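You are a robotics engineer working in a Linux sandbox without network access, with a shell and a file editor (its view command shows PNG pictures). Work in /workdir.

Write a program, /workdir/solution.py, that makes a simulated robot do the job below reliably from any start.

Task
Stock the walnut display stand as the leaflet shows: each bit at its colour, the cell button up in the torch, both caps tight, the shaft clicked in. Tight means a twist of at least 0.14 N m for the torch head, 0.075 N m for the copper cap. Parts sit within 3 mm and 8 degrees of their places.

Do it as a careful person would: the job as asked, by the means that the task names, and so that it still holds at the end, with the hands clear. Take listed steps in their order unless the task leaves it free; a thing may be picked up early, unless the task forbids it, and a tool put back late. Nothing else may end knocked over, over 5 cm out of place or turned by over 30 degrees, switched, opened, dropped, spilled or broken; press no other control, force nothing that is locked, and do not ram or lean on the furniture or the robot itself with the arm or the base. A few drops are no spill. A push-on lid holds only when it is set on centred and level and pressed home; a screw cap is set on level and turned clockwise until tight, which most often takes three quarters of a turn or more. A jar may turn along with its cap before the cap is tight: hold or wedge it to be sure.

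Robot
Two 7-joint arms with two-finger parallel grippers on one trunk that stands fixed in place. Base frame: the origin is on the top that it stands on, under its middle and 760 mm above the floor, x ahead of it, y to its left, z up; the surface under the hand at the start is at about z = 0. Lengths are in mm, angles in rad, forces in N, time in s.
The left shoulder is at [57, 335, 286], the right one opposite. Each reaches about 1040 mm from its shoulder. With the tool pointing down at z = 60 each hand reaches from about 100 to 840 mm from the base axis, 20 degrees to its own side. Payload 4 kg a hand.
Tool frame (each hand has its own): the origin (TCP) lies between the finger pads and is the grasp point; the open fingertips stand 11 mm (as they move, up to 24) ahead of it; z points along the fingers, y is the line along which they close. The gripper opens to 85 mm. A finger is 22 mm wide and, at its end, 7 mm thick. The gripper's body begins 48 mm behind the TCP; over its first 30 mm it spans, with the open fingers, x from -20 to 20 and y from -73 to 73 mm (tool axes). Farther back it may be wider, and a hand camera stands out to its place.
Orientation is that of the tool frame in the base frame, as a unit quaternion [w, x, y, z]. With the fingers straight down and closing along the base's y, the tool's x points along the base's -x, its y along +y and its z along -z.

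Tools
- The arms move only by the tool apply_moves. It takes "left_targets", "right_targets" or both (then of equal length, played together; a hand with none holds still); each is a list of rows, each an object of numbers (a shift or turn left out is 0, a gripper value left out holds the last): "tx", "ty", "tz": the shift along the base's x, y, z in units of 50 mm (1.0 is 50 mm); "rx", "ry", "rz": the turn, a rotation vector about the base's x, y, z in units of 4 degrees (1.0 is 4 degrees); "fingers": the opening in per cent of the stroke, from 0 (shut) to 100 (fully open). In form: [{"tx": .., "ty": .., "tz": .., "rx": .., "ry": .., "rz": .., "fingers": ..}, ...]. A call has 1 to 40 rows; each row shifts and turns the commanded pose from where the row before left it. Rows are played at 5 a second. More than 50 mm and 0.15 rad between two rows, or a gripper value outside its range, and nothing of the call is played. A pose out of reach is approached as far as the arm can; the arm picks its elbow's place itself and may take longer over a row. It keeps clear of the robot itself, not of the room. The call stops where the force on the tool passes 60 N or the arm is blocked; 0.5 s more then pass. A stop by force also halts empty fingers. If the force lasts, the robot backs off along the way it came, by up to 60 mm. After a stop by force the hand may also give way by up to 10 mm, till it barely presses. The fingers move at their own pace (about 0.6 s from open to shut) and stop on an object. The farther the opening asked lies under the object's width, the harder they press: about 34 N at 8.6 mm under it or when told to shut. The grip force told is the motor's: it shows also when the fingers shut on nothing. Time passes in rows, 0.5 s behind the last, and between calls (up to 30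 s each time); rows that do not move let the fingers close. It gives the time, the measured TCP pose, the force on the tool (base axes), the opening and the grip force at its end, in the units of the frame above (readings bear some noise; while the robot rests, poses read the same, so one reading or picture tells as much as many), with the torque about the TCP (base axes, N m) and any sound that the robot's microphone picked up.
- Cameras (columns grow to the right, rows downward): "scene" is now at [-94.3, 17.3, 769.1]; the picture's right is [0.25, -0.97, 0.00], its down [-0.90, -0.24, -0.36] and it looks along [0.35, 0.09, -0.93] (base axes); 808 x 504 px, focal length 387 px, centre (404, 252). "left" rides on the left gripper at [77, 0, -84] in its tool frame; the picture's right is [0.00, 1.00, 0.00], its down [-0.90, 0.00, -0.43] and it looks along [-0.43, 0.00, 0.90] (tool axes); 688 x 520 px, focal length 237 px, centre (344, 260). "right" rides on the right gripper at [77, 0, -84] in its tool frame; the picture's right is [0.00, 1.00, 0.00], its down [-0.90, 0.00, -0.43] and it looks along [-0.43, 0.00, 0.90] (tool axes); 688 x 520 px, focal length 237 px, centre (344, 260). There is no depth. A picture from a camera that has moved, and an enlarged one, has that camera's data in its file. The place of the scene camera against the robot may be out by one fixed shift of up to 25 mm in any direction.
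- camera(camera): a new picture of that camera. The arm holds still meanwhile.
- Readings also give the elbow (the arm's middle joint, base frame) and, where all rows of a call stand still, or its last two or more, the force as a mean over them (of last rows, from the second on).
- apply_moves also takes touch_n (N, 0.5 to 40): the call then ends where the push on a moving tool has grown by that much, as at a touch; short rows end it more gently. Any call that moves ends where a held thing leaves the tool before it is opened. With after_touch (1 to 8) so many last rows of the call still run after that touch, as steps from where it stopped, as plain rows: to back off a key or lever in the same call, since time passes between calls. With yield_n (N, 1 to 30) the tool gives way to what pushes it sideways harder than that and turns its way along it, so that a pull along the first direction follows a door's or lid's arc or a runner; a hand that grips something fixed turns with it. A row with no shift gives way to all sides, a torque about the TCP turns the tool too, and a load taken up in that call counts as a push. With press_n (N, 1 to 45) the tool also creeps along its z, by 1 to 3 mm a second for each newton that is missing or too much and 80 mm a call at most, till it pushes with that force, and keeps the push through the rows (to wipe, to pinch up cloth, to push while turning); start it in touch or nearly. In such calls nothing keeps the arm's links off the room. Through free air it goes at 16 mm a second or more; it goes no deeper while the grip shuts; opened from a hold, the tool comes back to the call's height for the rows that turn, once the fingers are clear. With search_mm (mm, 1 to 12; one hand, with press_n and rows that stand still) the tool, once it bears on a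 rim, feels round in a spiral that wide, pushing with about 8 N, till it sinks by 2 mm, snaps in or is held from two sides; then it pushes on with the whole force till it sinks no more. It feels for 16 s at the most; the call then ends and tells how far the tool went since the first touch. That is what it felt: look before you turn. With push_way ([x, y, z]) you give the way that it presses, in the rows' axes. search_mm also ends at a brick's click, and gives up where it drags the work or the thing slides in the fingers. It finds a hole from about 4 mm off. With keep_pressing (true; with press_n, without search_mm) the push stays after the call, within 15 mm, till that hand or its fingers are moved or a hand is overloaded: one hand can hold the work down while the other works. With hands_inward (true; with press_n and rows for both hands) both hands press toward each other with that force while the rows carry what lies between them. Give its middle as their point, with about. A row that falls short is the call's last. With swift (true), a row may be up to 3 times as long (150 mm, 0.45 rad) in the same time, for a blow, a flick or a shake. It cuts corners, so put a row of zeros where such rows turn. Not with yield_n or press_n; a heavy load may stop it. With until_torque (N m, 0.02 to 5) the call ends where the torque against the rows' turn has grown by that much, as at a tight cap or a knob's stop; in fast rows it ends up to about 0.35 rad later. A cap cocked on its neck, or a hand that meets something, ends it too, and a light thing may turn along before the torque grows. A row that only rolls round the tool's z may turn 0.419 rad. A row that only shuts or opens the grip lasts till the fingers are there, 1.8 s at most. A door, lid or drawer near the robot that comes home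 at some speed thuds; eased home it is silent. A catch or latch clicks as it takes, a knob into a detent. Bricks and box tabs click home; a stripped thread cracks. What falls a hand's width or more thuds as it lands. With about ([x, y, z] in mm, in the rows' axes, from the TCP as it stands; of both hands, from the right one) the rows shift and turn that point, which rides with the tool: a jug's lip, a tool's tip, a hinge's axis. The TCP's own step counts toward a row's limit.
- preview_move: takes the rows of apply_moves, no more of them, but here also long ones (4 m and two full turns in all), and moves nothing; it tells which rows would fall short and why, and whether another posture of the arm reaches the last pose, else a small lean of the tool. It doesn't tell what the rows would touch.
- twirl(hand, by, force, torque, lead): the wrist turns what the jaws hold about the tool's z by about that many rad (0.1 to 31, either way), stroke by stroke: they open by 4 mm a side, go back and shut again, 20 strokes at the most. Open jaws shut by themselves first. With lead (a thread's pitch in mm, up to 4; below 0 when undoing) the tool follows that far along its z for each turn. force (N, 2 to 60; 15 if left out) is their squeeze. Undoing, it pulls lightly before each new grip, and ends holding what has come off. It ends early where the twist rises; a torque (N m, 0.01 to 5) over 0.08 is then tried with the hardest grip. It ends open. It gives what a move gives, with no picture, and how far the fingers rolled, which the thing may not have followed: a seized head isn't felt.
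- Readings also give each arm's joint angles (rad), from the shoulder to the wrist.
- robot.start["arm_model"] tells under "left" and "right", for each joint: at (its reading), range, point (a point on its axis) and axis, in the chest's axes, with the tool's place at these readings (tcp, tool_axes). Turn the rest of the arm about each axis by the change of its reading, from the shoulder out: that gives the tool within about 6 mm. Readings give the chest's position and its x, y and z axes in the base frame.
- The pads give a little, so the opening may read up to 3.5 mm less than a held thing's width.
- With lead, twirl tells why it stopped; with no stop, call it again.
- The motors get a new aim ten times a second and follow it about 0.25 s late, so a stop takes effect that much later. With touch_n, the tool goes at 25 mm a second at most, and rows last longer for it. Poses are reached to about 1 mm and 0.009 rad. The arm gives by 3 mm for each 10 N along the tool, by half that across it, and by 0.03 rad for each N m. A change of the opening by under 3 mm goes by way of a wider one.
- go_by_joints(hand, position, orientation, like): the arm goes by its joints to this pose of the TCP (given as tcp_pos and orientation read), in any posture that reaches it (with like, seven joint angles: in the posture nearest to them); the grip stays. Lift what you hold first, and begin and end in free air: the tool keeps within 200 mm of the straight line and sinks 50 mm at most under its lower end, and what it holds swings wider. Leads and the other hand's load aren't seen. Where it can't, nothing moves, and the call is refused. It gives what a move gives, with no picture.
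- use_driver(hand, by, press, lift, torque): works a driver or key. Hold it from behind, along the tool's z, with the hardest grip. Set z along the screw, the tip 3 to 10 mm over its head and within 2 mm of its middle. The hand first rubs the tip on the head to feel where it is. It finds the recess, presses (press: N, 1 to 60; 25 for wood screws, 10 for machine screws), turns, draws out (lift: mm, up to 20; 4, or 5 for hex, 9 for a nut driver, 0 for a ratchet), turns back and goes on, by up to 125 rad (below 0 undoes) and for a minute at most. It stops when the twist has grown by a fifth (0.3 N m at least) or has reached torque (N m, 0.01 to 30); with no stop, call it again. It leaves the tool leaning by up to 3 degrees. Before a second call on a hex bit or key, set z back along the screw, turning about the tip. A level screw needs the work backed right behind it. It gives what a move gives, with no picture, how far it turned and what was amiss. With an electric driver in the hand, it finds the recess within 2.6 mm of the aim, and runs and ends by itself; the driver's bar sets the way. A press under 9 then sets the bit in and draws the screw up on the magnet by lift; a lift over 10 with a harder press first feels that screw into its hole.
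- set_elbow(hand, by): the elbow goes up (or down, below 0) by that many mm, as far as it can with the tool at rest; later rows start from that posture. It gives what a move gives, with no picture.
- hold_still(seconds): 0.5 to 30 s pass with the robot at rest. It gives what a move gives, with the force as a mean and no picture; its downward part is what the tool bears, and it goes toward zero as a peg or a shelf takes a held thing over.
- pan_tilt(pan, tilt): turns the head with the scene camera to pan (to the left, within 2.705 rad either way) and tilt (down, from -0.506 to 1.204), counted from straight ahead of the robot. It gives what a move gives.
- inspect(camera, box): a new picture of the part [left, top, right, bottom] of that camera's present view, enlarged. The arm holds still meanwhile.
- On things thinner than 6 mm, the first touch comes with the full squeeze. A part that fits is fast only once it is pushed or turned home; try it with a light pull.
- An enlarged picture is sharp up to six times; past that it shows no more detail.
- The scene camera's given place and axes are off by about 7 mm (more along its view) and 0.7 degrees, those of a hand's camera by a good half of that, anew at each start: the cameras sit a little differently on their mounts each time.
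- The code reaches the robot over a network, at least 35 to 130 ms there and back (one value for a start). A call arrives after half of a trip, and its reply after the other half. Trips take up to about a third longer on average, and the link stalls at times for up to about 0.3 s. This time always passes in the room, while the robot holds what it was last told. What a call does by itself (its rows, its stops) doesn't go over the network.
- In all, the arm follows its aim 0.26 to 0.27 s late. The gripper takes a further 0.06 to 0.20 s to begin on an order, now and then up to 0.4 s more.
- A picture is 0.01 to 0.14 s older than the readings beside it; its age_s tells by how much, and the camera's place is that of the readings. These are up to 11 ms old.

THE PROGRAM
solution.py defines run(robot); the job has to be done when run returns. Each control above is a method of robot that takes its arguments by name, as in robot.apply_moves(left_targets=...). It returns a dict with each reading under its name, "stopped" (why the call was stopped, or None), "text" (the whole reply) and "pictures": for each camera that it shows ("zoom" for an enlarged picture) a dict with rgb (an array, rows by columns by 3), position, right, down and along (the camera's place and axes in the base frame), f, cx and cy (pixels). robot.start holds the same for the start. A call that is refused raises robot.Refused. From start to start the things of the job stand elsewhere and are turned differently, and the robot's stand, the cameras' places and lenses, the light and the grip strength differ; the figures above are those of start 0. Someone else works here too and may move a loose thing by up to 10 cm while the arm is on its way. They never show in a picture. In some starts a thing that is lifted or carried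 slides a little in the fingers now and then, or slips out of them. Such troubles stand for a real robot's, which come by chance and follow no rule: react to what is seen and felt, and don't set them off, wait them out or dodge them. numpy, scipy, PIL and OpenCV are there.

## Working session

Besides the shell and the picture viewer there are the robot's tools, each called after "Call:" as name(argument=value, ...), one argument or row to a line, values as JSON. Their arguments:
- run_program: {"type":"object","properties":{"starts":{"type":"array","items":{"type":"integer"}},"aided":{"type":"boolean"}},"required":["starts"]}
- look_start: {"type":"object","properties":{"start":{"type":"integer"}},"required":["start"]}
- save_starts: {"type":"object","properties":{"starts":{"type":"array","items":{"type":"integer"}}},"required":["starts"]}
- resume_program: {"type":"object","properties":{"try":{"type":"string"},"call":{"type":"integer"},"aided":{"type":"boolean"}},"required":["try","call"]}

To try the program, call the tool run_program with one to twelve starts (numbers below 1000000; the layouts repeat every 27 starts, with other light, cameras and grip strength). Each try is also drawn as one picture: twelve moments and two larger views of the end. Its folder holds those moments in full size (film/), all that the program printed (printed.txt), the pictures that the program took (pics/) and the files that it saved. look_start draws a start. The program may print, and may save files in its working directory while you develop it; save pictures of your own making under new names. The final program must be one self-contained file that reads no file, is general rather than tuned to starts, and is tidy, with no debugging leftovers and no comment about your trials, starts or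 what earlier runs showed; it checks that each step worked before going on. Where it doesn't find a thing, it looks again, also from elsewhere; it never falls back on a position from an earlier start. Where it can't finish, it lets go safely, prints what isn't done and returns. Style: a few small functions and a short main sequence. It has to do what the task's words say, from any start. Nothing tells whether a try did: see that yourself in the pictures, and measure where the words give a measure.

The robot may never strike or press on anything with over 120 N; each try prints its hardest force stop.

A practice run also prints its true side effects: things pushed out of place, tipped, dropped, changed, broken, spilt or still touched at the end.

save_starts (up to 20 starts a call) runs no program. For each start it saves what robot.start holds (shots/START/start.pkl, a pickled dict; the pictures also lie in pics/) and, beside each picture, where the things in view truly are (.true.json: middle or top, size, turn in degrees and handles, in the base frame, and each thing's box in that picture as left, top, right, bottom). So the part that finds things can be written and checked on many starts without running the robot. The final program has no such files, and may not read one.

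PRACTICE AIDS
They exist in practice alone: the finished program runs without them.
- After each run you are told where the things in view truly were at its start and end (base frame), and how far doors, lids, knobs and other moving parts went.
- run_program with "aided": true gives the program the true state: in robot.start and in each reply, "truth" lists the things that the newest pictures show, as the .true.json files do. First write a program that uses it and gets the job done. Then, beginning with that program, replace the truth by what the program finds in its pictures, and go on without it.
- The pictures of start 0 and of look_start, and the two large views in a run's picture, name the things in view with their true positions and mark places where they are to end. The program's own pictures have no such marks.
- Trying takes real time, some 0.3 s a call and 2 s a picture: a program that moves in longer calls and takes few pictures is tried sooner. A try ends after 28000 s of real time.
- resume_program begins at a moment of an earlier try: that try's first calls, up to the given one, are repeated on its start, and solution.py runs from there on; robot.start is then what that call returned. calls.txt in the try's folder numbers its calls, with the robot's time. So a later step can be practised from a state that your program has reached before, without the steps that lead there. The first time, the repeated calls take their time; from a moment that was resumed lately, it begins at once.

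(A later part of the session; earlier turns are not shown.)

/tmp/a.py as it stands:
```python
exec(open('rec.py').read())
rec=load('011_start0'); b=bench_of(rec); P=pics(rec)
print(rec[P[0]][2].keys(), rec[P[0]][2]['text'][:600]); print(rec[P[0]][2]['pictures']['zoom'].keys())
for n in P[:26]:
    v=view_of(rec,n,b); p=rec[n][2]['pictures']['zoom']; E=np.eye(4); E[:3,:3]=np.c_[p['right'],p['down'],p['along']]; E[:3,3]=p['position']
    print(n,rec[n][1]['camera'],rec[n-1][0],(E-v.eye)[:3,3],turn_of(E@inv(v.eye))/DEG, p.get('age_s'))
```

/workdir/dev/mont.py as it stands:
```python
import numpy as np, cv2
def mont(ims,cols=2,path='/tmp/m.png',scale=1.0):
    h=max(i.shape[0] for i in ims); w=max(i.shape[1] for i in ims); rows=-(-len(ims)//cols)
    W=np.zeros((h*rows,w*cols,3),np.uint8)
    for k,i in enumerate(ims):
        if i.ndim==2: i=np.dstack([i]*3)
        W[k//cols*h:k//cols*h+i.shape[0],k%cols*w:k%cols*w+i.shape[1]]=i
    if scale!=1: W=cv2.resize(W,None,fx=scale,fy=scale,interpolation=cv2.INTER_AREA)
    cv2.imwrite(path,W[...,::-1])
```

```bash
cd /workdir/dev; cat src/e_job.py
```

```text
# ---------------------------------------------------------------- what is where

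STATIONS = [(340, 190), (450, 400), (210, 330), (430, 90)]    # x and sideways distance for overviews
SURE = 0.3                                                    # support that counts as seeing a thing


class Bench:
    """All that is known about the hands and the things on the table."""

    def __init__(self, robot):
        self.hands = [Hand(robot, "right"), Hand(robot, "left")]
        self.stand, *self.trays = make_boards()
        self.leaflet = make_leaflet()
        self.parts = make_parts(self.stand, *self.trays)
        self.overview, self.failures, self.done = [], [], []
        for part in self.parts[4:]:
            part.parent, part.local = part.tray, pose(*part.nest)

    def things(self):
        """The things whose place is known."""
        def is_known(thing):
            return not isinstance(thing, Thing) or thing.local is not None and is_known(thing.parent)

        return [thing for thing in [self.stand, *self.trays, self.leaflet, *self.parts] if is_known(thing)]

    def riders(self, board):
        return [part for part in self.parts if part.parent is board]

    def blocks(self, but=None):
        resting = [thing for thing in self.things() if thing is not but and not isinstance(thing.parent, Hand)]
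        return footprints(solids_of(resting)).reshape(-1, 7)

    def bad_luck(self, hand, tool):
        """The cost of poses like those in which the hand has failed before."""
        return sum(cost for other, failed, cost in self.failures if other is hand
                   and norm((tool - failed)[:3, 3]) < 30 and norm((tool - failed)[:3, :3]) < 0.55)


def park(bench, hand):
    if not hand.parked:
        travel(bench, hand, pose(290, 520 * hand.sign, 330, 150 * hand.sign) @ DOWN)
        hand.parked = True


def make_room(bench, hand):
    """Parks the other hand."""
    park(bench, next(other for other in bench.hands if other is not hand))


def take_overview(bench, station):
    """Takes both hands high over the table and a picture with each."""
    hands = sorted(bench.hands, key=lambda hand: hand.sign * hand.measured[1, 3])
    for hand in hands:
        target = pose(station[0], station[1] * hand.sign, 390) @ DOWN
        if bench.overview:
            travel(bench, hand, target, 85)
        else:
            hand.move(raised(hand.pose, max(390 - hand.pose[2, 3], 0)))
            hand.by_joints(target)
    bench.overview = [hand.picture((145, 0, 543, 301)) for hand in bench.hands]
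    return bench.overview


def close_views(bench, hand):
    """Pictures of the stand from three places, with the wrist turned three ways."""
    x, y = bench.stand.pose[:2, 3]
    make_room(bench, hand)
    views = []
    for wrist, aside in ((2.1, -40), (0, 0), (-2.1, 40), (-1, 0), (1, 40)):
        tools = [pose(max(x, 215), y + aside * hand.sign, 175, yaw) @ pose(30) @ DOWN for yaw in range(0, 360, 10)]
        tool = min(tools, key=lambda tool: abs(posture(hand.sign, tool)[6] - wrist))
        if len(views) < 3 and hand.can_reach(tool):
            travel(bench, hand, tool)
            views.append(hand.picture((165, 40, 523, 311)))
    return views


def calibrate(bench):
    """Learns how each camera sits on its hand from pictures of the stand."""
    stand = bench.stand
    for station in STATIONS:
        fits = [(find_board([view], stand), stand.local) for view in take_overview(bench, station)]
        score, stand.local = max(fits, key=lambda fit: fit[0])
        if score < SURE:
            continue
        rough, matches = stand.pose, []
        yaws = np.arctan2(rough[1, 0], rough[0, 0]) / DEG + np.arange(-6, 7, 3)
        for view in bench.overview + [view for hand in bench.hands for view in close_views(bench, hand)]:
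            if find_board([view], stand, yaws=yaws) > SURE / 2 and norm((stand.pose - rough)[:3, 3]) < 25:
                matches.append(Match(view, stand, [], 3))
        stand.local = rough
        views = [match.view for match in matches]
        unknowns = [(stand, rigid(rough[:3, 3]), (20, 20, 0, 0, 0, 5))]
        unknowns += [(hand.lens, LENS, (3, 3, 3, 0.5, 0.5, 0.5)) for hand in bench.hands]
        if len(views) >= 6:
            adjust([(view, stand) for view in views], unknowns, [], (15, 3, 2, 1.5, 1), matches)
            if min(support([view], [stand], []) for view in views) > SURE:
                return
        for hand in bench.hands:
            hand.lens.local = LENS
    raise Mishap("the stand cannot be made out")


def find_boards(bench, views):
    """Confirms or finds the stand, the trays and the leaflet; those not seen become unknown."""
    taken = []
    for board in [bench.stand, *bench.trays, bench.leaflet]:
        riders = bench.riders(board)
        yaws = range(-110, -69, 2) if board is bench.leaflet else range(0, 360, 3)
        if board.local is None or slide(views, board, riders, (4, 2), 5, riders) < SURE:
            if find_board(views, board, riders, taken, yaws) < SURE:
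                board.local = None
                continue
        taken.append(board)
    for view in views if bench.leaflet in taken else ():
        paper = view.rgb[view.mask([apply(bench.leaflet.pose, bench.leaflet.holes[0])], -5)]
        if len(paper) > 2000:
            white = np.percentile(paper, 60, axis=0)
            view.lens.gains = white.mean() / white


def is_in_nest(bench, part, views):
    part.parent, part.local = part.tray, pose(*part.nest)
    view = min(views, key=lambda view: norm(view.eye[:3, 3] - part.middle))
    body = view.mask(solids_of([part])[:1])
    return body.any() and likeness(view, part.colour)[body].mean() > 0.3


def search(bench, part, views):
    """Looks for a part in its nest, then closely at each patch of its colour on the table."""
    if part.colour and part.tray.local is not None and is_in_nest(bench, part, views):
        return
    part.parent, part.local = None, None
    others = bench.things()
    patches = [(score, guesses, hand) for hand, view in zip(bench.hands, views) if part.colour
               for score, guesses in loose_guesses(view, part, others) if score > 0.15]
    for _, guesses, hand in sorted(patches, key=lambda patch: -patch[0])[:4]:
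        part.put(None, guesses[0])
        edges, colour = fit_loose(hand.look(part.middle, 75), part, others, guesses)
        if edges > SURE and colour > 0.2:
            return
    part.local = None


def survey(bench, wanted):
    """Looks over the table, from further stations too, till the boards and the parts wanted are found."""
    for station in STATIONS:
        views = take_overview(bench, station)
        find_boards(bench, views)
        for part in wanted:
            if part.local is None:
                search(bench, part, views)
        missing = [thing.name for thing in [bench.stand, *bench.trays, *wanted] if thing.local is None]
        if not missing:
            return
    print("Not found:", ", ".join(missing))


def sight(bench, view, thing):
    """Refines the place of a thing from a close picture; tells whether it is there."""
    before, others = thing.local, bench.things()
    if isinstance(thing, Part):
        score = refit([view], thing, others, 2 if thing.parent else 7)
    else:
        score = slide([view], thing, others, (4, 2, 1), 4, bench.riders(thing) if thing in bench.trays else ())
    if score < SURE:
        thing.local = before
    return score >= SURE


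def match_bits(bench):
    """Gives each bit the hole in the rail whose dot has its colour."""
    rail = next(part for part in bench.parts if part.name == "bit rail")
    bits = [part for part in bench.parts if part.holder is rail]
    tray, hand = rail.tray, bench.hands[int(rail.tray.pose[1, 3] > 0)]
    make_room(bench, hand)
    travel(bench, hand, tray.pose @ pose(0, -15, 150, -90) @ pose(0) @ DOWN, 85)
    view = hand.look(apply(tray.pose, [0, -20, 30]), 90)
    if not sight(bench, view, tray):
        raise Mishap("the grey tray has moved")
    dots = [spot_colour(view, apply(rail.pose, level(ring(1.2), 16, x, -6))) for x, _ in RAIL_HOLES]
    bands = [side_colour(view, bit) for bit in bits]
    nests = [bit.nest for bit in bits]
    for bit, k in zip(bits, linear_sum_assignment(np.abs(np.subtract.outer(dots, bands)))[1]):
        bit.nest, bit.local = nests[k], pose(*nests[k])
        bit.colour = (np.angle(bands[k]) / DEG, 18, 0.2) if abs(bands[k]) > 0.5 else None


# ---------------------------------------------------------------- the steps

def hover_over(tool, hand_opening):
    """A pose above a grasp from which the camera sees the part and the fingers are clear of it."""
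    lowest = apply(tool, hand_points(round(hand_opening)))[:, 2].min()
    return raised(tool, max(70, 100 - lowest))


def approach(bench, part):
    """Plans, hovers over the part and looks, till the picture bears out the plan."""
    for _ in range(4):
        plan = checked_plan(bench, part, seat_goals(part)) or detour_plan(bench, part)
        hand, assumed = plan.hand, part.pose
        make_room(bench, hand)
        travel(bench, hand, hover_over(assumed @ plan.grip, plan.span), plan.span + GAP + 20)
        carrier = part.parent or part
        view = hand.look(part.middle, 110 if part.parent else 60)
        if not sight(bench, view, carrier):
            carrier.local = None
            raise Mishap(f"the {carrier.name} is not where it was")
        support([view], [part], bench.things())
        moved = inv(assumed) @ part.pose
        if norm(moved[:3, 3]) < 5 and norm(turn_of(moved)) < 10 * DEG:
            return plan
    raise Mishap(f"the {part.name} cannot be made out")


def pick(bench, part, plan):
    """Lowers the fingers round the part, feeling for anything in the way, shuts them and lifts."""
    hand, above, tool = plan.hand, plan.hand.pose, part.pose @ plan.grip
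    top = max(solid[:, 2].max() for solid in solids_of([part]))
    entry = top + 6 - apply(tool, hand_points(round(plan.span + GAP)))[:, 2].min()
    hand.play(path(hand.pose, raised(tool, entry), 10), plan.span + GAP)
    blocked = hand.move(tool, 5, touch_n=4) or not hand.is_at(tool)
    if not blocked:
        hand.grip(0)
    if blocked or not -3.5 < hand.opening - plan.span < 1.5:
        hand.grip(plan.span + GAP + 4)
        hand.move(raised(hand.pose, above[2, 3] - hand.pose[2, 3]), 15)
        bench.failures.append((hand, tool, 4))
        raise Mishap(f"the fingers missed the {part.name}")
    part.parent, part.local, hand.load = hand, inv(plan.grip), part
    hand.move(raised(hand.pose, 20), 5)
    hand.check_load()


def insert(hand, part, tool, depth):
    """Lowers the part till it bears, and feels for the hole if that is too early."""
    def shortfall():
        hand.check_load()
        return hand.measured[2, 3] - tool[2, 3]

    hand.move(raised(tool, depth + 5), 6)
    hand.move(raised(tool, -2.5), 2.5, touch_n=6)
    if 1.3 < shortfall() < depth - 2.5:
        hand.press(part.force)
    if depth and shortfall() > max(1.3, depth / 5):
        hand.move(raised(hand.pose, 2))
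        hand.press(part.force, search_mm=3)
    return not depth or shortfall() < max(1.5, depth / 3)


def put(bench, part, plan, goal):
    """Carries the part to a goal, puts it in, lets go and draws back."""
    hand = plan.hand
    for _ in range(3):
        travel(bench, hand, raised(goal.pose @ inv(part.local), goal.depth + 22))
        if goal.parent:
            board = goal.parent.parent or goal.parent
            view = hand.look(apply(goal.pose, [0, 0, goal.depth + 10]), 100)
            if not sight(bench, view, board):
                board.local = None
                raise Mishap(f"the {board.name} is not where it was")
            if goal.parent is not board:
                sight(bench, view, goal.parent)
        tool = goal.pose @ inv(part.local)
        if insert(hand, part, tool, goal.depth):
            part.parent, part.local, hand.load = goal.parent, goal.local, None
            hand.grip(plan.span + GAP)
            hand.move(hover_over(hand.pose, plan.span), 15)
            return
        hand.move(raised(hand.pose, goal.depth + 15), 10)
    raise Mishap(f"the {part.name} does not go in")


def carry(bench, part):
    """Takes a part one move nearer to its seat; if that fails, back to where it was."""
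    plan = approach(bench, part)
    sunk = max(solid[:, 2].max() for solid in part.parent.solids) - part.local[2, 3] if part.parent else 0
    origin = Goal(part.parent, part.local, sunk)
    pick(bench, part, plan)
    try:
        put(bench, part, plan, plan.goal)
    except Mishap:
        if plan.hand.load:
            put(bench, part, plan, origin)
        raise
    if part.parent is part.holder:
        part.local = raised(part.local, -part.drop)
        support([plan.hand.look(part.middle, 70)], [part], bench.things())


def screw(bench, part):
    """Turns a cap that sits on its neck clockwise till it is tight."""
    blocks = np.vstack([bench.blocks(but=part), footprints(TRUNK)])
    grip = pose(z=part.holds[0] + 1) @ DOWN @ pose(z=-fingertip(part.width))

    def cost(hand, yaw):
        sweep = [part.pose @ pose(yaw=yaw - back) @ grip for back in range(0, 136, 45)]
        wrist = hand.sign * posture(hand.sign, sweep[0])[6]
        return (4 * hand.parked + abs(wrist + 1) + bench.bad_luck(hand, sweep[0])
                + sum(strain(hand, tool) + crowding(tool, part.width + GAP, blocks) for tool in sweep))

    hand, yaw = min(itertools.product(bench.hands, range(0, 360, 20)), key=lambda way: cost(*way))
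    tool = part.pose @ pose(yaw=yaw) @ grip
    bench.failures.append((hand, tool, 4))
    make_room(bench, hand)
    travel(bench, hand, hover_over(tool, part.width), part.width + GAP + 4)
    hand.move(raised(tool, part.length), 20)
    reason = hand.move(tool, 5, touch_n=4)
    for _ in range(2):
        reason = reason or hand.call("twirl", hand=hand.side, by=24, force=15, torque=part.torque, lead=1.5)
    sunk = tool[2, 3] - hand.measured[2, 3]
    hand.grip(part.width + GAP + 4)
    hand.move(hover_over(hand.pose, part.width), 15)
    part.local = raised(part.local, -min(sunk, 4))
    support([hand.look(part.middle, 70)], [part], bench.things())
    if "torque asked for" not in (reason or ""):
        raise Mishap(f"the {part.name} is not tight")


def stock(bench, part):
    """Gets one part into its place, looking afresh after each mishap."""
    for _ in range(6):
        try:
            if not {part, bench.stand} <= set(bench.things()):
                survey(bench, [part])
            if not {part, bench.stand} <= set(bench.things()):
                return
            if part.name == "bit rail" and part.parent is part.tray:
                match_bits(bench)
            if part.parent is not part.holder:
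                carry(bench, part)
            if part.parent is part.holder:
                if part.torque:
                    screw(bench, part)
                bench.done.append(part)
                return
        except Mishap as mishap:
            print(f"{part.name}: {mishap}")


def run(robot):
    bench = Bench(robot)
    try:
        calibrate(bench)
        survey(bench, bench.parts[:4])
        for part in bench.parts:
            if part.holder is bench.stand or part.holder in bench.done:
                stock(bench, part)
    except Mishap as mishap:
        print(mishap)
    for hand in bench.hands:
        park(bench, hand)
    undone = [part.name for part in bench.parts if part not in bench.done]
    print("Not done: " + ", ".join(undone) if undone else "The stand is stocked.")
```

```bash
cd /workdir/dev; cat hook.py; cat rec.py; cat lg; cat a.py; ls ../runs/014_start0 ../runs/014_start0/pics | head -80
```

```text
# ================================================================ development hook
import pickle as _pk, json as _json, os as _os, time as _time, traceback as _tb, io as _io
np.set_printoptions(suppress=True, linewidth=250, precision=2)
_CFG = {}
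#CFG
_S = dict(n=0, clock=0, log=None, rec=[], bench=None, depth=0)
def _log(*a):
    if _S['log']: print(f"[{_S['n']:3d} {_S['clock']:6.1f}]", *a, file=_S['log'], flush=True)
def _p(T):
    if T is None: return 'None'
    tilt = np.arccos(np.clip(abs(T[2, 2]), 0, 1)) / DEG
    return f"({T[0,3]:.1f},{T[1,3]:.1f},{T[2,3]:.1f} y{np.arctan2(-T[0,1],T[1,1])/DEG:.1f} t{tilt:.1f})"
class _Rec:
    def __init__(s, robot): s._r = robot; s.start = robot.start; s.Refused = robot.Refused
    def __getattr__(s, name):
        def f(**kw):
            try: r = getattr(s._r, name)(**kw)
            except s.Refused as e:
                _log('REFUSED', name, str(e)[:300]); _S['rec'].append((name, kw, 'refused')); raise
            _S['n'] += 1; _S['clock'] = r.get('clock', _S['clock'])
            q = dict(r); q['pictures'] = {k: {**v, 'rgb': cv2.imencode('.png', np.asarray(v['rgb']))[1]} for k, v in r.get('pictures', {}).items()}
            if _S.get('recf'): _pk.dump((name, kw, q), _S['recf']); _S['recf'].flush()
            side = kw.get('hand') or kw.get('camera') or ('left' if 'left_targets' in kw else 'right')
            if name == 'preview_move':
                if 'short' in r['text']: _log('preview', r['text'][:420])
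            elif name != 'inspect':
                rows = kw.get(side + '_targets', []); extra = [l for l in r['text'].split('\n') if not l.startswith(('left_', 'right_', 'chest', 'head', 'clock', 'left j', 'right j'))]
                _log('  ', side[0], name[:5], len(rows), {k: v for k, v in kw.items() if k in ('touch_n', 'press_n', 'search_mm', 'by', 'torque')} or '', r[side + '_tcp_pos'], 'F', r[side + '_ft_force'], 'o', r[side + '_opening'], 'j7', round(r[side + '_joint angles'][6], 1), ' | '.join(extra).split('; the commanded pose')[0].replace('the force on the tool changed by as much as was asked', 'TOUCH')[:330])
            return r
        return f
def _wrap(name, show, before=None):
    f = globals()[name]
    def g(*a, **k):
        if before: before(*a, **k)
        t = _time.process_time(); _S['depth'] += name in ('find_board', 'fit_loose', 'slide', 'refit', 'detour_plan')
        try: r = f(*a, **k)
        finally: _S['depth'] -= name in ('find_board', 'fit_loose', 'slide', 'refit', 'detour_plan')
        if _S['depth'] == 0 and show: _log(name, show(r, *a, **k), f'{_time.process_time()-t:.1f}s')
        return r
    globals()[name] = g
_wrap('find_board', lambda r, v, t, *a, **k: f'{t.name} {r:.2f} {_p(t.local)}')
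_wrap('slide', lambda r, v, t, *a, **k: f'{t.name} {r:.2f} {_p(t.pose)}')
_wrap('refit', lambda r, v, t, *a, **k: f'{t.name} {r:.2f} {_p(t.pose)}')
_wrap('support', lambda r, v, t, *a, **k: f'{[x.name for x in t][:2]} {r:.2f}')
_wrap('fit_loose', lambda r, v, t, *a, **k: f'{t.name} {np.array(r)} {_p(t.pose)}')
_wrap('search', lambda r, b, t, *a: f'{t.name} {t.parent and t.parent.name} {_p(t.local)}')
_wrap('best_plan', lambda r, b, t, g: r and f'{t.name} {r.hand.side} pick{_p(t.pose@r.grip)} put{_p(r.goal.pose@r.grip)} span {r.span:.1f}')
_wrap('detour_plan', lambda r, b, t: r and f'{t.name} {r.hand.side} pick{_p(t.pose@r.grip)} put{_p(r.goal.pose@r.grip)} part{_p(r.goal.pose)}')
_wrap('insert', lambda r, h, p, tool, d: f'{p.name} {r} off {(h.measured-tool)[:3,3]} depth {d}')
_wrap('match_bits', lambda r, b: [(p.name, p.nest[:2], p.colour and round(p.colour[0])) for p in b.parts[10:16]])
_wrap('calibrate', lambda r, b: f'{_p(b.stand.pose)} ' + ' '.join(f'{(inv(LENS)@h.lens.local)[:3,3]}{turn_of(inv(LENS)@h.lens.local)/DEG}' for h in b.hands))
def _snap(bench, part):
    _log('=====', part.name)
    if not _S.get('recf'): return
    class P(_pk.Pickler):
        def persistent_id(s, o): return 'robot' if isinstance(o, _Rec) else o.__name__ if isinstance(o, type) and o.__name__ in _CLS else None
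    _os.makedirs('snap', exist_ok=True); ov = bench.overview
    with open(f"snap/{_S['n']}.pkl", 'wb') as f: P(f).dump((bench, bench.parts.index(part)))
_CLS = ('Bench', 'Hand', 'Thing', 'Part', 'Lens', 'View')
_wrap('stock', None, _snap)
def _load(path, robot):
    class U(_pk.Unpickler):
        def persistent_load(s, i): return robot if i == 'robot' else globals()[i]
    return U(open(path, 'rb')).load()
_run, _print = run, print
def print(*a, **k):
    if 'file' in k: return _print(*a, **k)
    _log('PRINT', *a); _print(f"{_S['clock']:.0f}s", *a); _S['bad'] = _S.get('bad', 0) + 1
    if _S['bad'] >= _CFG.get('maxbad', 99): raise RuntimeError('too many mishaps')
def run(robot):
    _S['log'] = open('log.txt', 'w'); _S['recf'] = open('rec.pkl', 'wb'); rr = _Rec(robot); t0 = _time.time()
    _pk.dump(('start', {}, dict(robot.start)), _S['recf'])
    try:
        if robot.start['clock'] > 0:
            bench, k = _load(_CFG['snap'], rr); _S['n'] = int(_CFG['snap'].split('/')[-1][:-4])
            rr.start = dict(robot.start); rr.start['pictures'] = _pk.load(open('/workdir/shots/0/start.pkl', 'rb'))['pictures']
            for part, new in zip(bench.parts, make_parts(bench.stand, *bench.trays)):
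                for key in ('seat', 'depth', 'drop', 'holds', 'force', 'torque', 'solids', 'lines', 'holes', 'offsets'): setattr(part, key, getattr(new, key))
            for part in bench.parts[k:_CFG.get('until', 99)]: stock(bench, part)
            for hand in bench.hands: park(bench, hand)
        elif _CFG.get('until') is not None:
            bench = Bench(rr); calibrate(bench); survey(bench, bench.parts[:4])
            for part in bench.parts[:_CFG['until']]: stock(bench, part)
            _snap(bench, bench.parts[_CFG['until']])
        else: _run(rr)
    except Exception:
        _log(_tb.format_exc()); _print(_tb.format_exc()[-600:])
    _log('real', round(_time.time() - t0), 'cpu', round(_time.process_time()))
# offline access to a run's record
import pickle,sys,time
exec(open('/workdir/solution.py').read())
from mont import mont
print=_print
class R: pass
def load(run):
    out=[]; f=open(f'/workdir/runs/{run}/rec.pkl','rb')
    while True:
        try: out.append(pickle.load(f))
        except EOFError: break
    return [o for o in out if not isinstance(o[2],str)]
def bench_of(rec):
    r=R(); r.start=rec[0][2]; return Bench(r)
def view_of(rec,n,b):
    name,kw,rep=rec[n]; side=kw['camera']; hand=next(h for h in b.hands if h.side==side)
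    k=n-1
    while k>0 and not (rec[k][0] not in('inspect','preview_move') and (rec[k][1].get('hand')==side or side+'_targets' in rec[k][1])): k-=1
    hand.reply=rec[k][2]; pic=dict(rep['pictures']['zoom']); pic['rgb']=cv2.imdecode(pic['rgb'],1)
    hand.lens.compare(reported_pose(pic),hand.measured); v=View(pic,hand.lens,hand.opening); hand.pose=v.tool; v.raw=pic['rgb']; return v
def pics(rec): return [n for n,r in enumerate(rec) if r[0]=='inspect']
def snap(run,n):
    r=R(); return _load(f'/workdir/runs/{run}/snap/{n}.pkl',r)[0]
def draw(v,things,others=(),k=1):
    im=cv2.resize(v.raw,None,fx=k,fy=k,interpolation=cv2.INTER_CUBIC)
    for t in things:
        p,_,h=visible_edges(v,t,list(others))
        for (x,y),hh in zip(v.project(apply(t.pose,p)),h): cv2.circle(im,(int(((x+.5)*k-.5)*16),int(((y+.5)*k-.5)*16)),10,(0,255,255) if hh else (255,0,255),-1,cv2.LINE_AA,4)
    return im
def crop(v,p,o=(),S=400,span=None,also=()):
    x,y=v.project(p.middle); s=v.focal/norm(v.eye[:3,3]-p.middle); k=S/(s*(span or max(p.length*.9,50)))
    return cv2.warpAffine(draw(v,[p,*also],o,k=k),np.float32([[1,0,S/2-x*k],[0,1,S/2-y*k]]),(S,S))
#!/bin/bash
# lg run from to
awk -v a=${2:-0} -v b=${3:-9999} '{n=substr($0,2,4)+0} substr($0,1,1)!="[" || (n>=a && n<=b)' /workdir/runs/$1/log.txt | grep -v '^ \|^Traceback\|^$' | sed -E 's/ [0-9.]+s$//; s/stopped in row/@/; s/ \((left|right) hand\)//; s/ apply / /; s/ +/ /g; s/, /,/g' | cut -c1-${W:-250}
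exec(open('rec.py').read())
def P_(rep,side):
    w,*xyz=rep[side+'_orientation']; return rigid(rep[side+'_tcp_pos'],Rotation.from_quat([*xyz,w]).as_rotvec())
rec=load(sys.argv[1]); b=bench_of(rec); V={n:view_of(rec,n,b) for n in pics(rec)}; cmd={'left':None,'right':None}
for n,(name,kw,rep) in enumerate(rec[:int(sys.argv[2])]):
    side=kw.get('hand') or kw.get('camera') or('left' if 'left_targets' in kw else 'right'); c=cmd[side]
    if name=='go_by_joints': w,*xyz=kw['orientation']; cmd[side]=rigid(kw['position'],Rotation.from_quat([*xyz,w]).as_rotvec()); print(n,side,'gbj')
    elif name=='inspect' and c is not None: print(n,side,'   PIC',(V[n].tool-c)[:3,3],turn_of(V[n].tool@inv(c))/DEG)
    elif name=='apply_moves':
        if rep['stopped'] or c is None or 'press_n' in kw: cmd[side]=None; continue
        for r in kw[side+'_targets']:
            c=c.copy(); c[:3,:3]=rigid(turn=np.array([r.get(k,0) for k in('rx','ry','rz')])*4*DEG)[:3,:3]@c[:3,:3]; c[:3,3]+=np.array([r.get(k,0) for k in('tx','ty','tz')])*50
        cmd[side]=c; T=P_(rep,side); print(n,side,len(kw[side+'_targets']),(T-c)[:3,3],turn_of(T@inv(c))/DEG)
../runs/014_start0:
calls.txt
film
film.png
log.txt
pics
printed.txt
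rec.pkl
snap
solution.py

../runs/014_start0/pics:
000_left.json
000_left.png
000_right.json
000_right.png
000_scene.json
000_scene.png
006_zoom.json
006_zoom.png
007_zoom.json
007_zoom.png
012_zoom.json
012_zoom.png
016_zoom.json
016_zoom.png
020_zoom.json
020_zoom.png
026_zoom.json
026_zoom.png
033_zoom.json
033_zoom.png
037_zoom.json
037_zoom.png
045_zoom.json
045_zoom.png
046_zoom.json
046_zoom.png
047_zoom.json
047_zoom.png
049_zoom.json
049_zoom.png
058_zoom.json
058_zoom.png
066_zoom.json
066_zoom.png
072_zoom.json
072_zoom.png
078_zoom.json
078_zoom.png
088_zoom.json
088_zoom.png
093_zoom.json
093_zoom.png
098_zoom.json
098_zoom.png
105_zoom.json
105_zoom.png
114_zoom.json
114_zoom.png
122_zoom.json
122_zoom.png
131_zoom.json
131_zoom.png
137_zoom.json
137_zoom.png
141_zoom.json
141_zoom.png
148_zoom.json
148_zoom.png
156_zoom.json
156_zoom.png
166_zoom.json
166_zoom.png
172_zoom.json
172_zoom.png
181_zoom.json
181_zoom.png
189_zoom.json
189_zoom.png
```

View /workdir/start0/pics/000_scene.png

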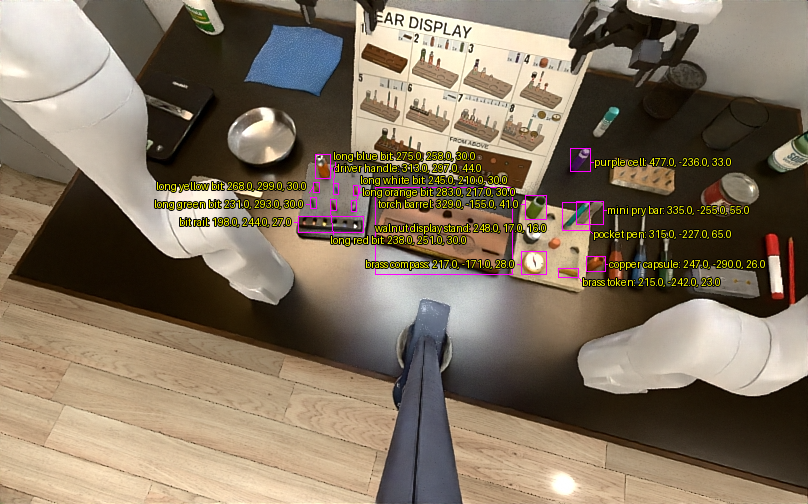

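```bash
cd /workdir/dev; W=210 ./lg 014_start0 36 200
```

```text
[ 36 88.7] fit_loose cell [0.69 0.72] (478.5,-236.3,0.0 y6.4 t0.0)
[ 36 88.7] search cell None (478.5,-236.3,0.0 y6.4 t0.0)
[ 36 88.7] ===== torch barrel
[ 36 88.7] best_plan torch barrel right pick(329.3,-155.0,62.0 y30.0 t0.0) put(281.5,117.4,67.0 y27.1 t0.0) span 24.0
[ 37 97.8] l 1 [341.4,191.3,431.4] F [0.1,0.0,0.6] o 85.0 j7 2.7 
[ 38 103.1] l go_by 0 [341.8,189.9,430.2] F [-1.5,-0.1,0.7] o 85.0 j7 2.4 
[ 39 109.1] l 27 [290.9,520.3,328.9] F [0.0,0.2,-0.5] o 85.0 j7 1.0 
[ 42 113.3] r 15 [329.1,-155.6,132.5] F [0.0,0.2,0.2] o 53.3 j7 2.3 
[ 43 113.3] slide beige tray 0.67 (273.1,-205.1,0.0 y-90.0 t0.0)
[ 43 113.3] support ['torch barrel'] 0.59
[ 44 115.2] r 3 [328.4,-153.9,104.9] F [-0.2,0.2,-0.2] o 33.1 j7 2.2 
[ 45 117.6] r 9 {'touch_n': 4} [328.6,-154.6,61.7] F [-0.7,0.4,0.2] o 33.1 j7 2.1 
[ 46 118.7] r 1 [328.6,-154.5,61.8] F [0.4,-0.9,0.5] o 24.0 j7 2.1 
[ 47 120.1] r 4 [328.2,-155.1,82.3] F [0.0,0.0,-0.1] o 24.0 j7 2.2 
[ 48 124.8] r 20 [281.2,117.3,111.4] F [-0.4,-0.6,0.7] o 24.0 j7 1.9 
[ 49 124.8] slide stand 0.65 (248.2,16.8,0.0 y-92.7 t0.0)
[ 50 126.3] r 3 [280.6,117.5,94.1] F [0.2,-0.4,0.4] o 24.0 j7 1.9 
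[ 51 129.5] r 12 {'touch_n': 6} [280.9,118.0,66.8] F [-0.1,-0.4,0.2] o 24.0 j7 1.8 @ 12: TOUCH
[ 51 129.5] insert torch barrel True off [-0.16 0.68 -0.2 ] depth 22
[ 52 130.6] r 1 [280.7,117.6,66.7] F [-0.1,-0.2,-0.7] o 33.2 j7 1.8 
[ 53 132.3] r 5 [280.4,117.2,137.5] F [0.0,0.2,0.0] o 33.2 j7 1.9 
[ 54 132.3] support ['torch barrel'] 0.39
[ 54 132.3] ===== driver handle
[ 54 132.3] best_plan driver handle left pick(316.3,299.6,60.2 y40.0 t15.0) put(281.9,63.3,65.2 y-32.7 t15.0) span 21.0
[ 55 140.0] r 31 [290.2,-521.0,328.6] F [-0.1,0.6,-0.8] o 33.2 j7 1.2 
[ 58 145.4] l 22 [316.9,301.3,128.4] F [1.0,0.7,-0.2] o 50.6 j7 1.6 
[ 59 145.4] slide grey tray 0.52 (260.1,255.2,0.0 y-80.1 t0.0)
[ 59 145.4] support ['driver handle'] 0.51
[ 60 147.0] l 2 [316.9,298.4,114.1] F [0.0,0.3,-0.4] o 30.3 j7 1.6 
[ 61 149.9] l 11 {'touch_n': 4} [316.9,298.2,59.6] F [-0.7,0.6,-0.2] o 30.3 j7 1.5 
[ 62 151.1] l 1 [316.7,298.4,59.3] F [0.0,-0.4,0.9] o 20.6 j7 1.5 
[ 63 152.6] l 4 [317.2,298.7,80.2] F [-0.5,0.3,-1.0] o 20.6 j7 1.5 
[ 64 154.1] l 4 [317.5,298.4,205.2] F [0.3,0.4,-0.7] o 20.6 j7 1.7 
[ 65 156.6] l go_by 0 [316.9,299.9,205.6] F [-0.5,0.3,-0.3] o 20.6 j7 2.2 
[ 66 161.1] l 19 [281.7,63.1,109.7] F [-0.3,-0.5,0.4] o 20.6 j7 2.2 
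[ 67 161.1] slide stand 0.67 (248.5,16.6,0.0 y-92.9 t0.0)
[ 68 162.6] l 3 [282.0,63.5,92.5] F [0.0,0.2,0.4] o 20.6 j7 2.2 
[ 69 165.8] l 12 {'touch_n': 6} [282.1,63.2,64.5] F [-0.3,-1.0,0.6] o 20.6 j7 2.2 @ 12: TOUCH
[ 69 165.8] insert driver handle True off [-0.17 0.24 -0.67] depth 22
[ 70 167.1] l 1 [282.1,63.2,64.5] F [0.0,0.1,0.2] o 30.2 j7 2.2 
[ 71 168.7] l 5 [282.9,63.5,134.9] F [0.5,0.0,-0.4] o 30.2 j7 2.3 
[ 72 168.7] support ['driver handle'] 0.44
[ 72 168.7] ===== copper capsule
[ 72 168.7] best_plan copper capsule left pick(247.5,-289.9,53.3 y48.9 t0.0) put(276.5,15.1,63.3 y87.1 t0.0) span 17.0
[ 75 174.2] l 20 [246.5,-290.4,125.0] F [0.4,0.2,0.4] o 45.8 j7 0.8 
[ 76 174.2] refit copper capsule 0.54 (247.2,-290.1,0.0 y-12.6 t0.0)
[ 76 174.2] support ['copper capsule'] 0.54
[ 77 176.5] l 5 [246.3,-289.1,79.5] F [-0.7,1.5,-0.3] o 26.1 j7 0.8 
[ 78 178.3] l 6 {'touch_n': 4} [247.1,-289.2,51.8] F [-0.3,0.4,0.0] o 26.1 j7 0.8 
[ 79 179.6] l 1 [246.3,-289.4,51.9] F [-0.6,-0.1,0.1] o 16.8 j7 0.8 
[ 80 181.1] l 4 [247.2,-289.9,72.1] F [0.4,0.9,-0.5] o 16.8 j7 0.8 
[ 81 186.0] l 21 [276.5,17.2,106.7] F [-0.6,0.0,-0.1] o 16.8 j7 0.3 
[ 82 186.0] slide stand 0.70 (248.4,16.9,0.0 y-92.9 t0.0)
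[ 83 187.6] l 3 [276.3,14.5,90.6] F [-1.1,-0.8,-0.5] o 16.8 j7 0.3 
[ 84 189.4] l 12 {'touch_n': 6} [276.1,14.8,81.7] F [-0.1,1.2,0.3] o 16.8 j7 0.3 @ 6: TOUCH
[ 85 190.7] l 3 {'press_n': 10} [276.0,15.0,74.8] F [0.2,0.8,-0.4] o 16.8 j7 0.3 
[ 86 191.6] l 1 [276.0,15.1,76.7] F [0.1,-0.2,0.3] o 16.8 j7 0.3 
[ 87 200.9] l 3 {'press_n': 10,'search_mm': 3} [275.0,15.6,61.4] F [0.1,1.0,0.1] o 16.8 j7 0.3 the left tool went since the first touch: [-1.2,0.5,0.2] | @ 3: it sank and bears again,or is held from two sides
[ 87 200.9] insert copper capsule True off [-1.4 0.08 -1.89] depth 22
[ 88 202.2] l 1 [275.0,15.6,61.3] F [-0.1,0.5,-0.9] o 26.3 j7 0.3 
[ 89 203.8] l 5 [274.7,14.8,131.9] F [0.0,-0.2,-0.4] o 26.3 j7 0.3 
[ 90 203.8] support ['copper capsule'] 0.47
[ 90 203.8] ===== cell
[ 90 203.8] best_plan cell right pick(483.2,-240.1,73.3 y-38.6 t15.0) put(287.5,118.7,109.3 y12.1 t15.0) span 18.0
[ 91 210.2] l 23 [289.6,521.0,329.4] F [0.6,0.5,0.1] o 26.3 j7 1.2 
[ 94 211.4] r 1 [289.8,-521.2,368.1] F [-0.4,0.2,-0.3] o 33.2 j7 1.2 
[ 95 216.1] r go_by 0 [290.5,-519.7,370.3] F [0.4,-0.9,0.0] o 33.2 j7 1.0 
[ 96 221.9] r 26 [483.0,-240.0,143.3] F [-0.3,-0.7,-0.6] o 47.3 j7 1.6 
[ 97 221.9] refit cell 0.71 (477.9,-236.2,0.0 y6.4 t0.0)
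[ 97 221.9] support ['cell'] 0.71
[ 98 223.8] r 5 [483.6,-239.2,94.8] F [0.3,-0.4,0.3] o 27.1 j7 1.6 
[ 99 225.5] r 5 {'touch_n': 4} [482.5,-240.2,72.4] F [-0.4,-1.0,0.1] o 27.1 j7 1.6 
[100 226.6] r 1 [482.5,-240.2,72.6] F [-0.4,0.4,0.7] o 17.9 j7 1.6 
[101 228.1] r 4 [482.2,-240.1,92.1] F [-0.4,0.4,0.0] o 17.9 j7 1.6 
[102 230.4] r 7 [480.8,-239.5,338.9] F [-0.4,0.6,-0.2] o 17.9 j7 1.7 
[103 233.3] r go_by 0 [482.4,-239.3,338.8] F [1.1,-0.4,-0.9] o 17.9 j7 2.2 
[104 238.7] r 23 [288.1,118.0,177.2] F [-1.1,0.4,-0.6] o 17.9 j7 2.0 
[105 238.7] slide stand 0.64 (248.5,16.8,0.0 y-92.7 t0.0)
[105 238.7] refit torch barrel 0.50 (281.6,118.0,10.0 y-93.3 t0.0)
[106 240.2] r 3 [287.9,119.3,158.1] F [0.0,-0.1,-0.4] o 17.9 j7 2.0 
[107 245.1] r 21 {'touch_n': 6} [288.2,119.8,106.1] F [-1.1,0.1,-1.1] o 17.9 j7 2.0 
[107 245.1] insert cell True off [ 0.67 0.6 -3.18] depth 45
[108 246.2] r 1 [287.8,119.8,106.0] F [-0.8,-0.1,0.1] o 26.9 j7 2.0 
[109 248.0] r 5 [287.3,120.2,176.9] F [-0.2,0.7,-1.0] o 26.9 j7 2.0 
[110 248.0] support ['cell'] 0.00
[110 248.0] ===== copper cap
[110 248.0] best_plan copper cap right pick(269.1,-201.8,48.2 y-90.0 t15.0) put(278.1,20.6,87.4 y-107.7 t15.0) span 20.0
[113 254.6] r 22 [269.2,-200.9,125.9] F [-0.5,0.5,0.4] o 48.7 j7 0.5 
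[114 254.6] slide beige tray 0.61 (273.0,-205.1,0.0 y-90.1 t0.0)
[114 254.6] support ['copper cap'] 0.46
[115 256.9] r 6 [269.6,-201.2,69.4] F [0.2,0.8,-0.2] o 28.7 j7 0.3 
[116 258.7] r 5 {'touch_n': 4} [270.0,-202.2,48.5] F [-0.8,0.7,0.0] o 28.7 j7 0.3 
[117 259.8] r 1 [270.0,-202.1,48.6] F [-0.2,-0.8,0.2] o 20.0 j7 0.3 
[118 261.2] r 4 [269.2,-201.6,68.9] F [-0.1,0.3,-0.1] o 20.0 j7 0.3 
[119 265.7] r 19 [278.6,20.0,112.3] F [0.4,-0.4,0.2] o 20.0 j7 0.0 
[120 265.7] slide stand 0.66 (248.5,16.9,0.0 y-93.0 t0.0)
[120 265.7] refit copper capsule 0.39 (276.5,15.5,10.0 y28.3 t0.0)
[121 267.3] r 3 [277.5,20.0,94.6] F [0.6,1.2,-0.1] o 20.0 j7 0.0 
[122 269.0] r 5 {'touch_n': 6} [277.7,21.1,90.8] F [-0.7,1.0,0.0] o 20.0 j7 0.0 @ 5: TOUCH
[123 269.9] r 1 [277.5,21.2,92.6] F [-0.7,0.3,-0.4] o 20.0 j7 0.0 
[124 287.1] r 3 {'press_n': 10,'search_mm': 3} [279.1,19.8,85.3] F [-2.3,1.8,5.2] o 20.0 j7 0.0 the right tool went since the first touch: [0.9,-1.9,-5.0]
[124 287.1] insert copper cap True off [ 1.05 -0.75 -2.11] depth 2.8
[125 289.1] r 1 [279.0,19.8,85.2] F [-0.1,0.0,0.3] o 29.8 j7 0.0 
[126 290.8] r 5 [280.4,17.4,152.8] F [0.2,-0.1,-0.1] o 29.8 j7 0.1 
[127 290.8] support ['copper cap'] 0.28
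[128 295.4] r 16 [275.8,15.5,157.5] F [0.5,-0.3,0.1] o 33.4 j7 1.0 
[129 296.7] r 3 [276.4,15.0,104.6] F [0.8,0.9,-0.8] o 33.4 j7 0.9 
[130 298.1] r 4 {'touch_n': 4} [276.4,15.4,87.1] F [0.2,0.3,-0.7] o 33.4 j7 0.9 
[131 362.2] r twirl 0 {'by': 24,'torque': 0.12} [276.0,15.5,83.1] F [-0.1,0.3,-0.4] o 29.9 j7 -3.0 fingers rolled: 17.628 | strokes: 6
[132 385.3] r twirl 0 {'by': 24,'torque': 0.12} [275.9,15.4,83.1] F [-0.5,0.0,-0.5] o 30.9 j7 -1.8 fingers rolled: 1.344 | strokes: 3 | stopped: the twist at the wrist rose to the torque asked for
[133 386.7] r 1 [275.9,15.3,83.0] F [-0.4,-0.2,0.8] o 32.9 j7 -1.8 
[134 388.4] r 5 [275.4,15.5,153.6] F [0.2,-0.1,-0.6] o 32.9 j7 -1.9 
[135 388.4] support ['copper cap'] 0.33
[135 388.4] ===== torch head
[135 388.4] best_plan torch head right pick(276.6,-157.0,51.6 y-150.1 t15.0) put(285.2,120.6,109.6 y-138.6 t15.0) span 30.0
[138 391.4] r 1 [275.6,16.3,193.4] F [0.4,-0.7,-0.4] o 32.9 j7 -1.9 
[139 395.4] r go_by 0 [275.7,14.8,193.1] F [-0.1,0.5,0.3] o 32.9 j7 -2.5 
[140 400.3] r 21 [276.8,-157.6,125.8] F [0.9,0.6,1.0] o 58.9 j7 -0.9 
[141 400.3] slide beige tray 0.62 (273.3,-205.0,0.0 y-90.0 t0.0)
[141 400.3] support ['torch head'] 0.50
[142 402.4] r 5 [276.6,-156.5,79.3] F [0.0,-0.8,-0.4] o 38.9 j7 -1.0 
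[143 404.3] r 6 {'touch_n': 4} [276.6,-157.0,52.7] F [0.8,-0.7,-0.1] o 38.9 j7 -1.0 
[144 405.3] r 1 [276.7,-157.1,52.8] F [0.7,0.0,0.1] o 29.6 j7 -1.0 
[145 406.8] r 4 [276.5,-156.9,72.1] F [-0.3,0.0,-0.9] o 29.6 j7 -1.0 
[146 408.1] r 3 [276.9,-156.4,182.9] F [0.3,-0.3,-0.7] o 29.6 j7 -0.8 
[147 410.1] r go_by 0 [276.7,-156.6,182.6] F [-0.7,0.5,-0.2] o 29.6 j7 -0.5 
[148 414.2] r 17 [285.9,120.2,136.5] F [0.4,0.5,0.6] o 29.6 j7 -0.7 
[149 414.2] slide stand 0.68 (248.1,16.6,0.0 y-93.0 t0.0)
[149 414.2] refit torch barrel 0.58 (281.3,117.7,10.0 y-93.3 t0.0)
[150 415.8] r 3 [284.0,119.5,117.7] F [0.4,0.5,-0.5] o 29.6 j7 -0.7 
[151 417.3] r 5 {'touch_n': 6} [283.5,121.0,114.8] F [-0.2,-0.1,1.1] o 29.6 j7 -0.7 @ 4: TOUCH
[152 418.2] r 1 [283.5,120.8,116.8] F [0.4,-0.4,-0.6] o 29.6 j7 -0.7 
[153 435.5] r 3 {'press_n': 10,'search_mm': 3} [285.4,120.6,112.0] F [-0.7,0.3,6.5] o 29.6 j7 -0.6 the right tool went since the first touch: [1.3,-0.8,-2.7]
[153 435.5] insert torch head False off [1.02 0.18 2.36] depth 4
[154 436.5] r 2 [284.9,119.2,126.5] F [0.6,2.6,-2.3] o 29.6 j7 -0.7 
[155 439.4] r 11 [285.3,118.7,133.8] F [-0.3,-0.7,3.3] o 29.6 j7 -0.7 
[156 439.4] slide stand 0.64 (248.0,16.7,0.0 y-93.0 t0.0)
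[156 439.4] refit torch barrel 0.52 (282.7,115.4,10.0 y-92.1 t0.0)
[157 441.0] r 3 [286.4,121.7,132.3] F [-1.4,-0.5,24.6] o 30.1 j7 -0.6 
[158 442.8] r 11 {'touch_n': 6} [284.2,118.6,110.9] F [0.0,2.7,-0.6] o 29.5 j7 -0.6 @ 6: TOUCH
[158 442.8] insert torch head True off [-1.49 0.41 1.26] depth 4
[159 444.4] r 1 [285.0,117.4,110.5] F [0.2,0.2,0.3] o 39.5 j7 -0.6 
[160 446.1] r 5 [284.2,115.2,180.9] F [0.4,0.0,0.0] o 39.5 j7 -0.6 
[161 446.1] support ['torch head'] 0.19
[162 451.6] r 21 [283.6,117.6,179.0] F [1.0,-0.1,-0.3] o 43.4 j7 0.8 
[163 452.7] r 2 [283.9,118.4,138.2] F [-0.2,-0.7,0.0] o 43.4 j7 0.7 
[164 454.6] r 6 {'touch_n': 4} [283.5,117.8,107.8] F [0.4,0.4,0.2] o 43.4 j7 0.7 
[165 519.8] r twirl 0 {'by': 24,'torque': 0.21} [281.6,117.2,104.2] F [0.3,-0.5,1.4] o 44.6 j7 -3.1 fingers rolled: 17.453 | strokes: 6
[166 543.9] r twirl 0 {'by': 24,'torque': 0.21} [282.0,116.9,103.7] F [0.1,-1.0,-0.4] o 44.6 j7 -1.7 fingers rolled: 1.239 | strokes: 3 | stopped: the twist at the wrist rose to the torque asked for
[167 545.2] r 1 [282.0,116.9,103.7] F [-0.2,-0.1,0.3] o 43.1 j7 -1.7 
[168 546.9] r 5 [281.9,117.2,175.1] F [0.0,-0.6,-0.2] o 43.1 j7 -1.8 
[169 546.9] support ['torch head'] 0.21
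[169 546.9] ===== extension shaft
[169 546.9] best_plan extension shaft left pick(324.4,236.0,67.4 y39.9 t0.0) put(278.6,65.2,135.9 y27.0 t0.0) span 12.0
[170 549.0] r 1 [281.4,117.4,214.4] F [-0.2,0.7,0.2] o 43.1 j7 -1.8 
[171 551.9] r go_by 0 [281.7,117.0,214.4] F [0.3,1.0,0.4] o 43.1 j7 -2.2 
[172 558.0] r 25 [290.5,-520.7,330.1] F [-0.6,-1.0,-0.2] o 43.1 j7 1.2 
[175 559.1] l 1 [289.6,520.3,370.8] F [0.0,0.7,0.7] o 26.3 j7 1.2 
[176 565.1] l go_by 0 [289.9,520.3,369.8] F [-0.5,-0.5,-0.6] o 26.3 j7 1.0 
[177 570.2] l 22 [325.3,236.1,137.4] F [-0.3,0.0,0.6] o 42.1 j7 1.4 
[178 570.2] slide grey tray 0.55 (260.1,255.1,0.0 y-80.2 t0.0)
[178 570.2] support ['extension shaft'] 0.48
[179 572.3] l 4 [323.5,235.5,97.2] F [-0.2,1.2,0.7] o 21.7 j7 1.2 
[180 574.2] l 6 {'touch_n': 4} [323.9,235.1,66.9] F [0.1,-0.3,1.0] o 21.7 j7 1.1 
[181 575.4] l 1 [323.9,235.2,67.2] F [0.0,0.4,0.5] o 11.9 j7 1.1 
[182 576.9] l 4 [324.5,235.2,87.7] F [0.7,-0.8,0.2] o 11.9 j7 1.2 
[183 581.0] l 17 [277.5,64.4,171.1] F [-0.1,0.4,-1.3] o 11.9 j7 1.2 
[184 581.0] slide stand 0.71 (248.2,17.0,0.0 y-92.8 t0.0)
[184 581.0] refit driver handle 0.64 (279.9,65.6,10.0 y-153.2 t0.0)
[185 582.6] l 3 [279.7,66.4,154.8] F [-0.1,-0.1,-0.6] o 11.9 j7 1.1 
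[186 584.3] l 9 {'touch_n': 6} [280.6,65.6,149.2] F [0.1,0.7,0.3] o 11.9 j7 1.1 @ 5: TOUCH
[187 585.2] l 1 [280.6,66.0,151.6] F [1.0,0.5,-0.6] o 11.9 j7 1.1 
[188 602.5] l 3 {'press_n': 22,'search_mm': 3} [279.3,64.8,148.6] F [-0.5,-1.2,4.8] o 11.9 j7 1.1 the left tool went since the first touch: [-1.7,-0.6,-0.4]
[188 602.5] insert extension shaft False off [-0.58 -0.85 12.68] depth 13.5
[189 603.8] l 3 [279.6,66.4,174.9] F [1.3,0.0,-0.8] o 11.9 j7 1.2 
[190 606.4] l 10 [279.5,66.9,168.2] F [-0.3,-0.1,-0.3] o 11.9 j7 1.2 
[191 606.4] slide stand 0.70 (248.1,16.8,0.0 y-92.8 t0.0)
[191 606.4] refit driver handle 0.62 (278.6,65.4,10.0 y-153.0 t0.0)
[192 608.0] l 3 [279.0,64.9,154.6] F [-0.4,0.1,-0.2] o 11.9 j7 1.1 
[193 609.6] l 9 {'touch_n': 6} [279.2,64.4,148.8] F [0.0,0.1,0.7] o 11.9 j7 1.1 @ 5: TOUCH
[194 610.5] l 1 [279.0,65.0,151.1] F [0.1,0.1,-0.5] o 11.9 j7 1.1 
[195 627.8] l 3 {'press_n': 22,'search_mm': 3} [276.4,64.1,147.9] F [-0.5,-0.4,6.6] o 11.5 j7 1.1 the left tool went since the first touch: [-2.8,0.0,-0.9]
[195 627.8] insert extension shaft False off [-2.19 -1.32 11.98] depth 13.5
[196 629.1] l 3 [276.3,64.6,174.2] F [0.1,0.5,-0.4] o 11.5 j7 1.2 
[197 631.7] l 10 [278.6,66.4,168.8] F [-0.4,0.7,0.1] o 11.5 j7 1.2 
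[198 631.7] slide stand 0.72 (248.2,16.7,0.0 y-92.9 t0.0)
[198 631.7] refit driver handle 0.64 (278.7,65.4,10.0 y-151.9 t0.0)
[199 633.3] l 3 [278.1,66.2,155.4] F [-0.6,-0.6,0.4] o 11.5 j7 1.1 
[200 635.0] l 9 {'touch_n': 6} [279.5,64.8,148.5] F [0.5,0.3,0.6] o 11.5 j7 1.1 @ 5: TOUCH
<run_path>.Mishap: the fingers missed the extension shaft
During handling of the above exception,another exception occurred:
RuntimeError: too many mishaps
```

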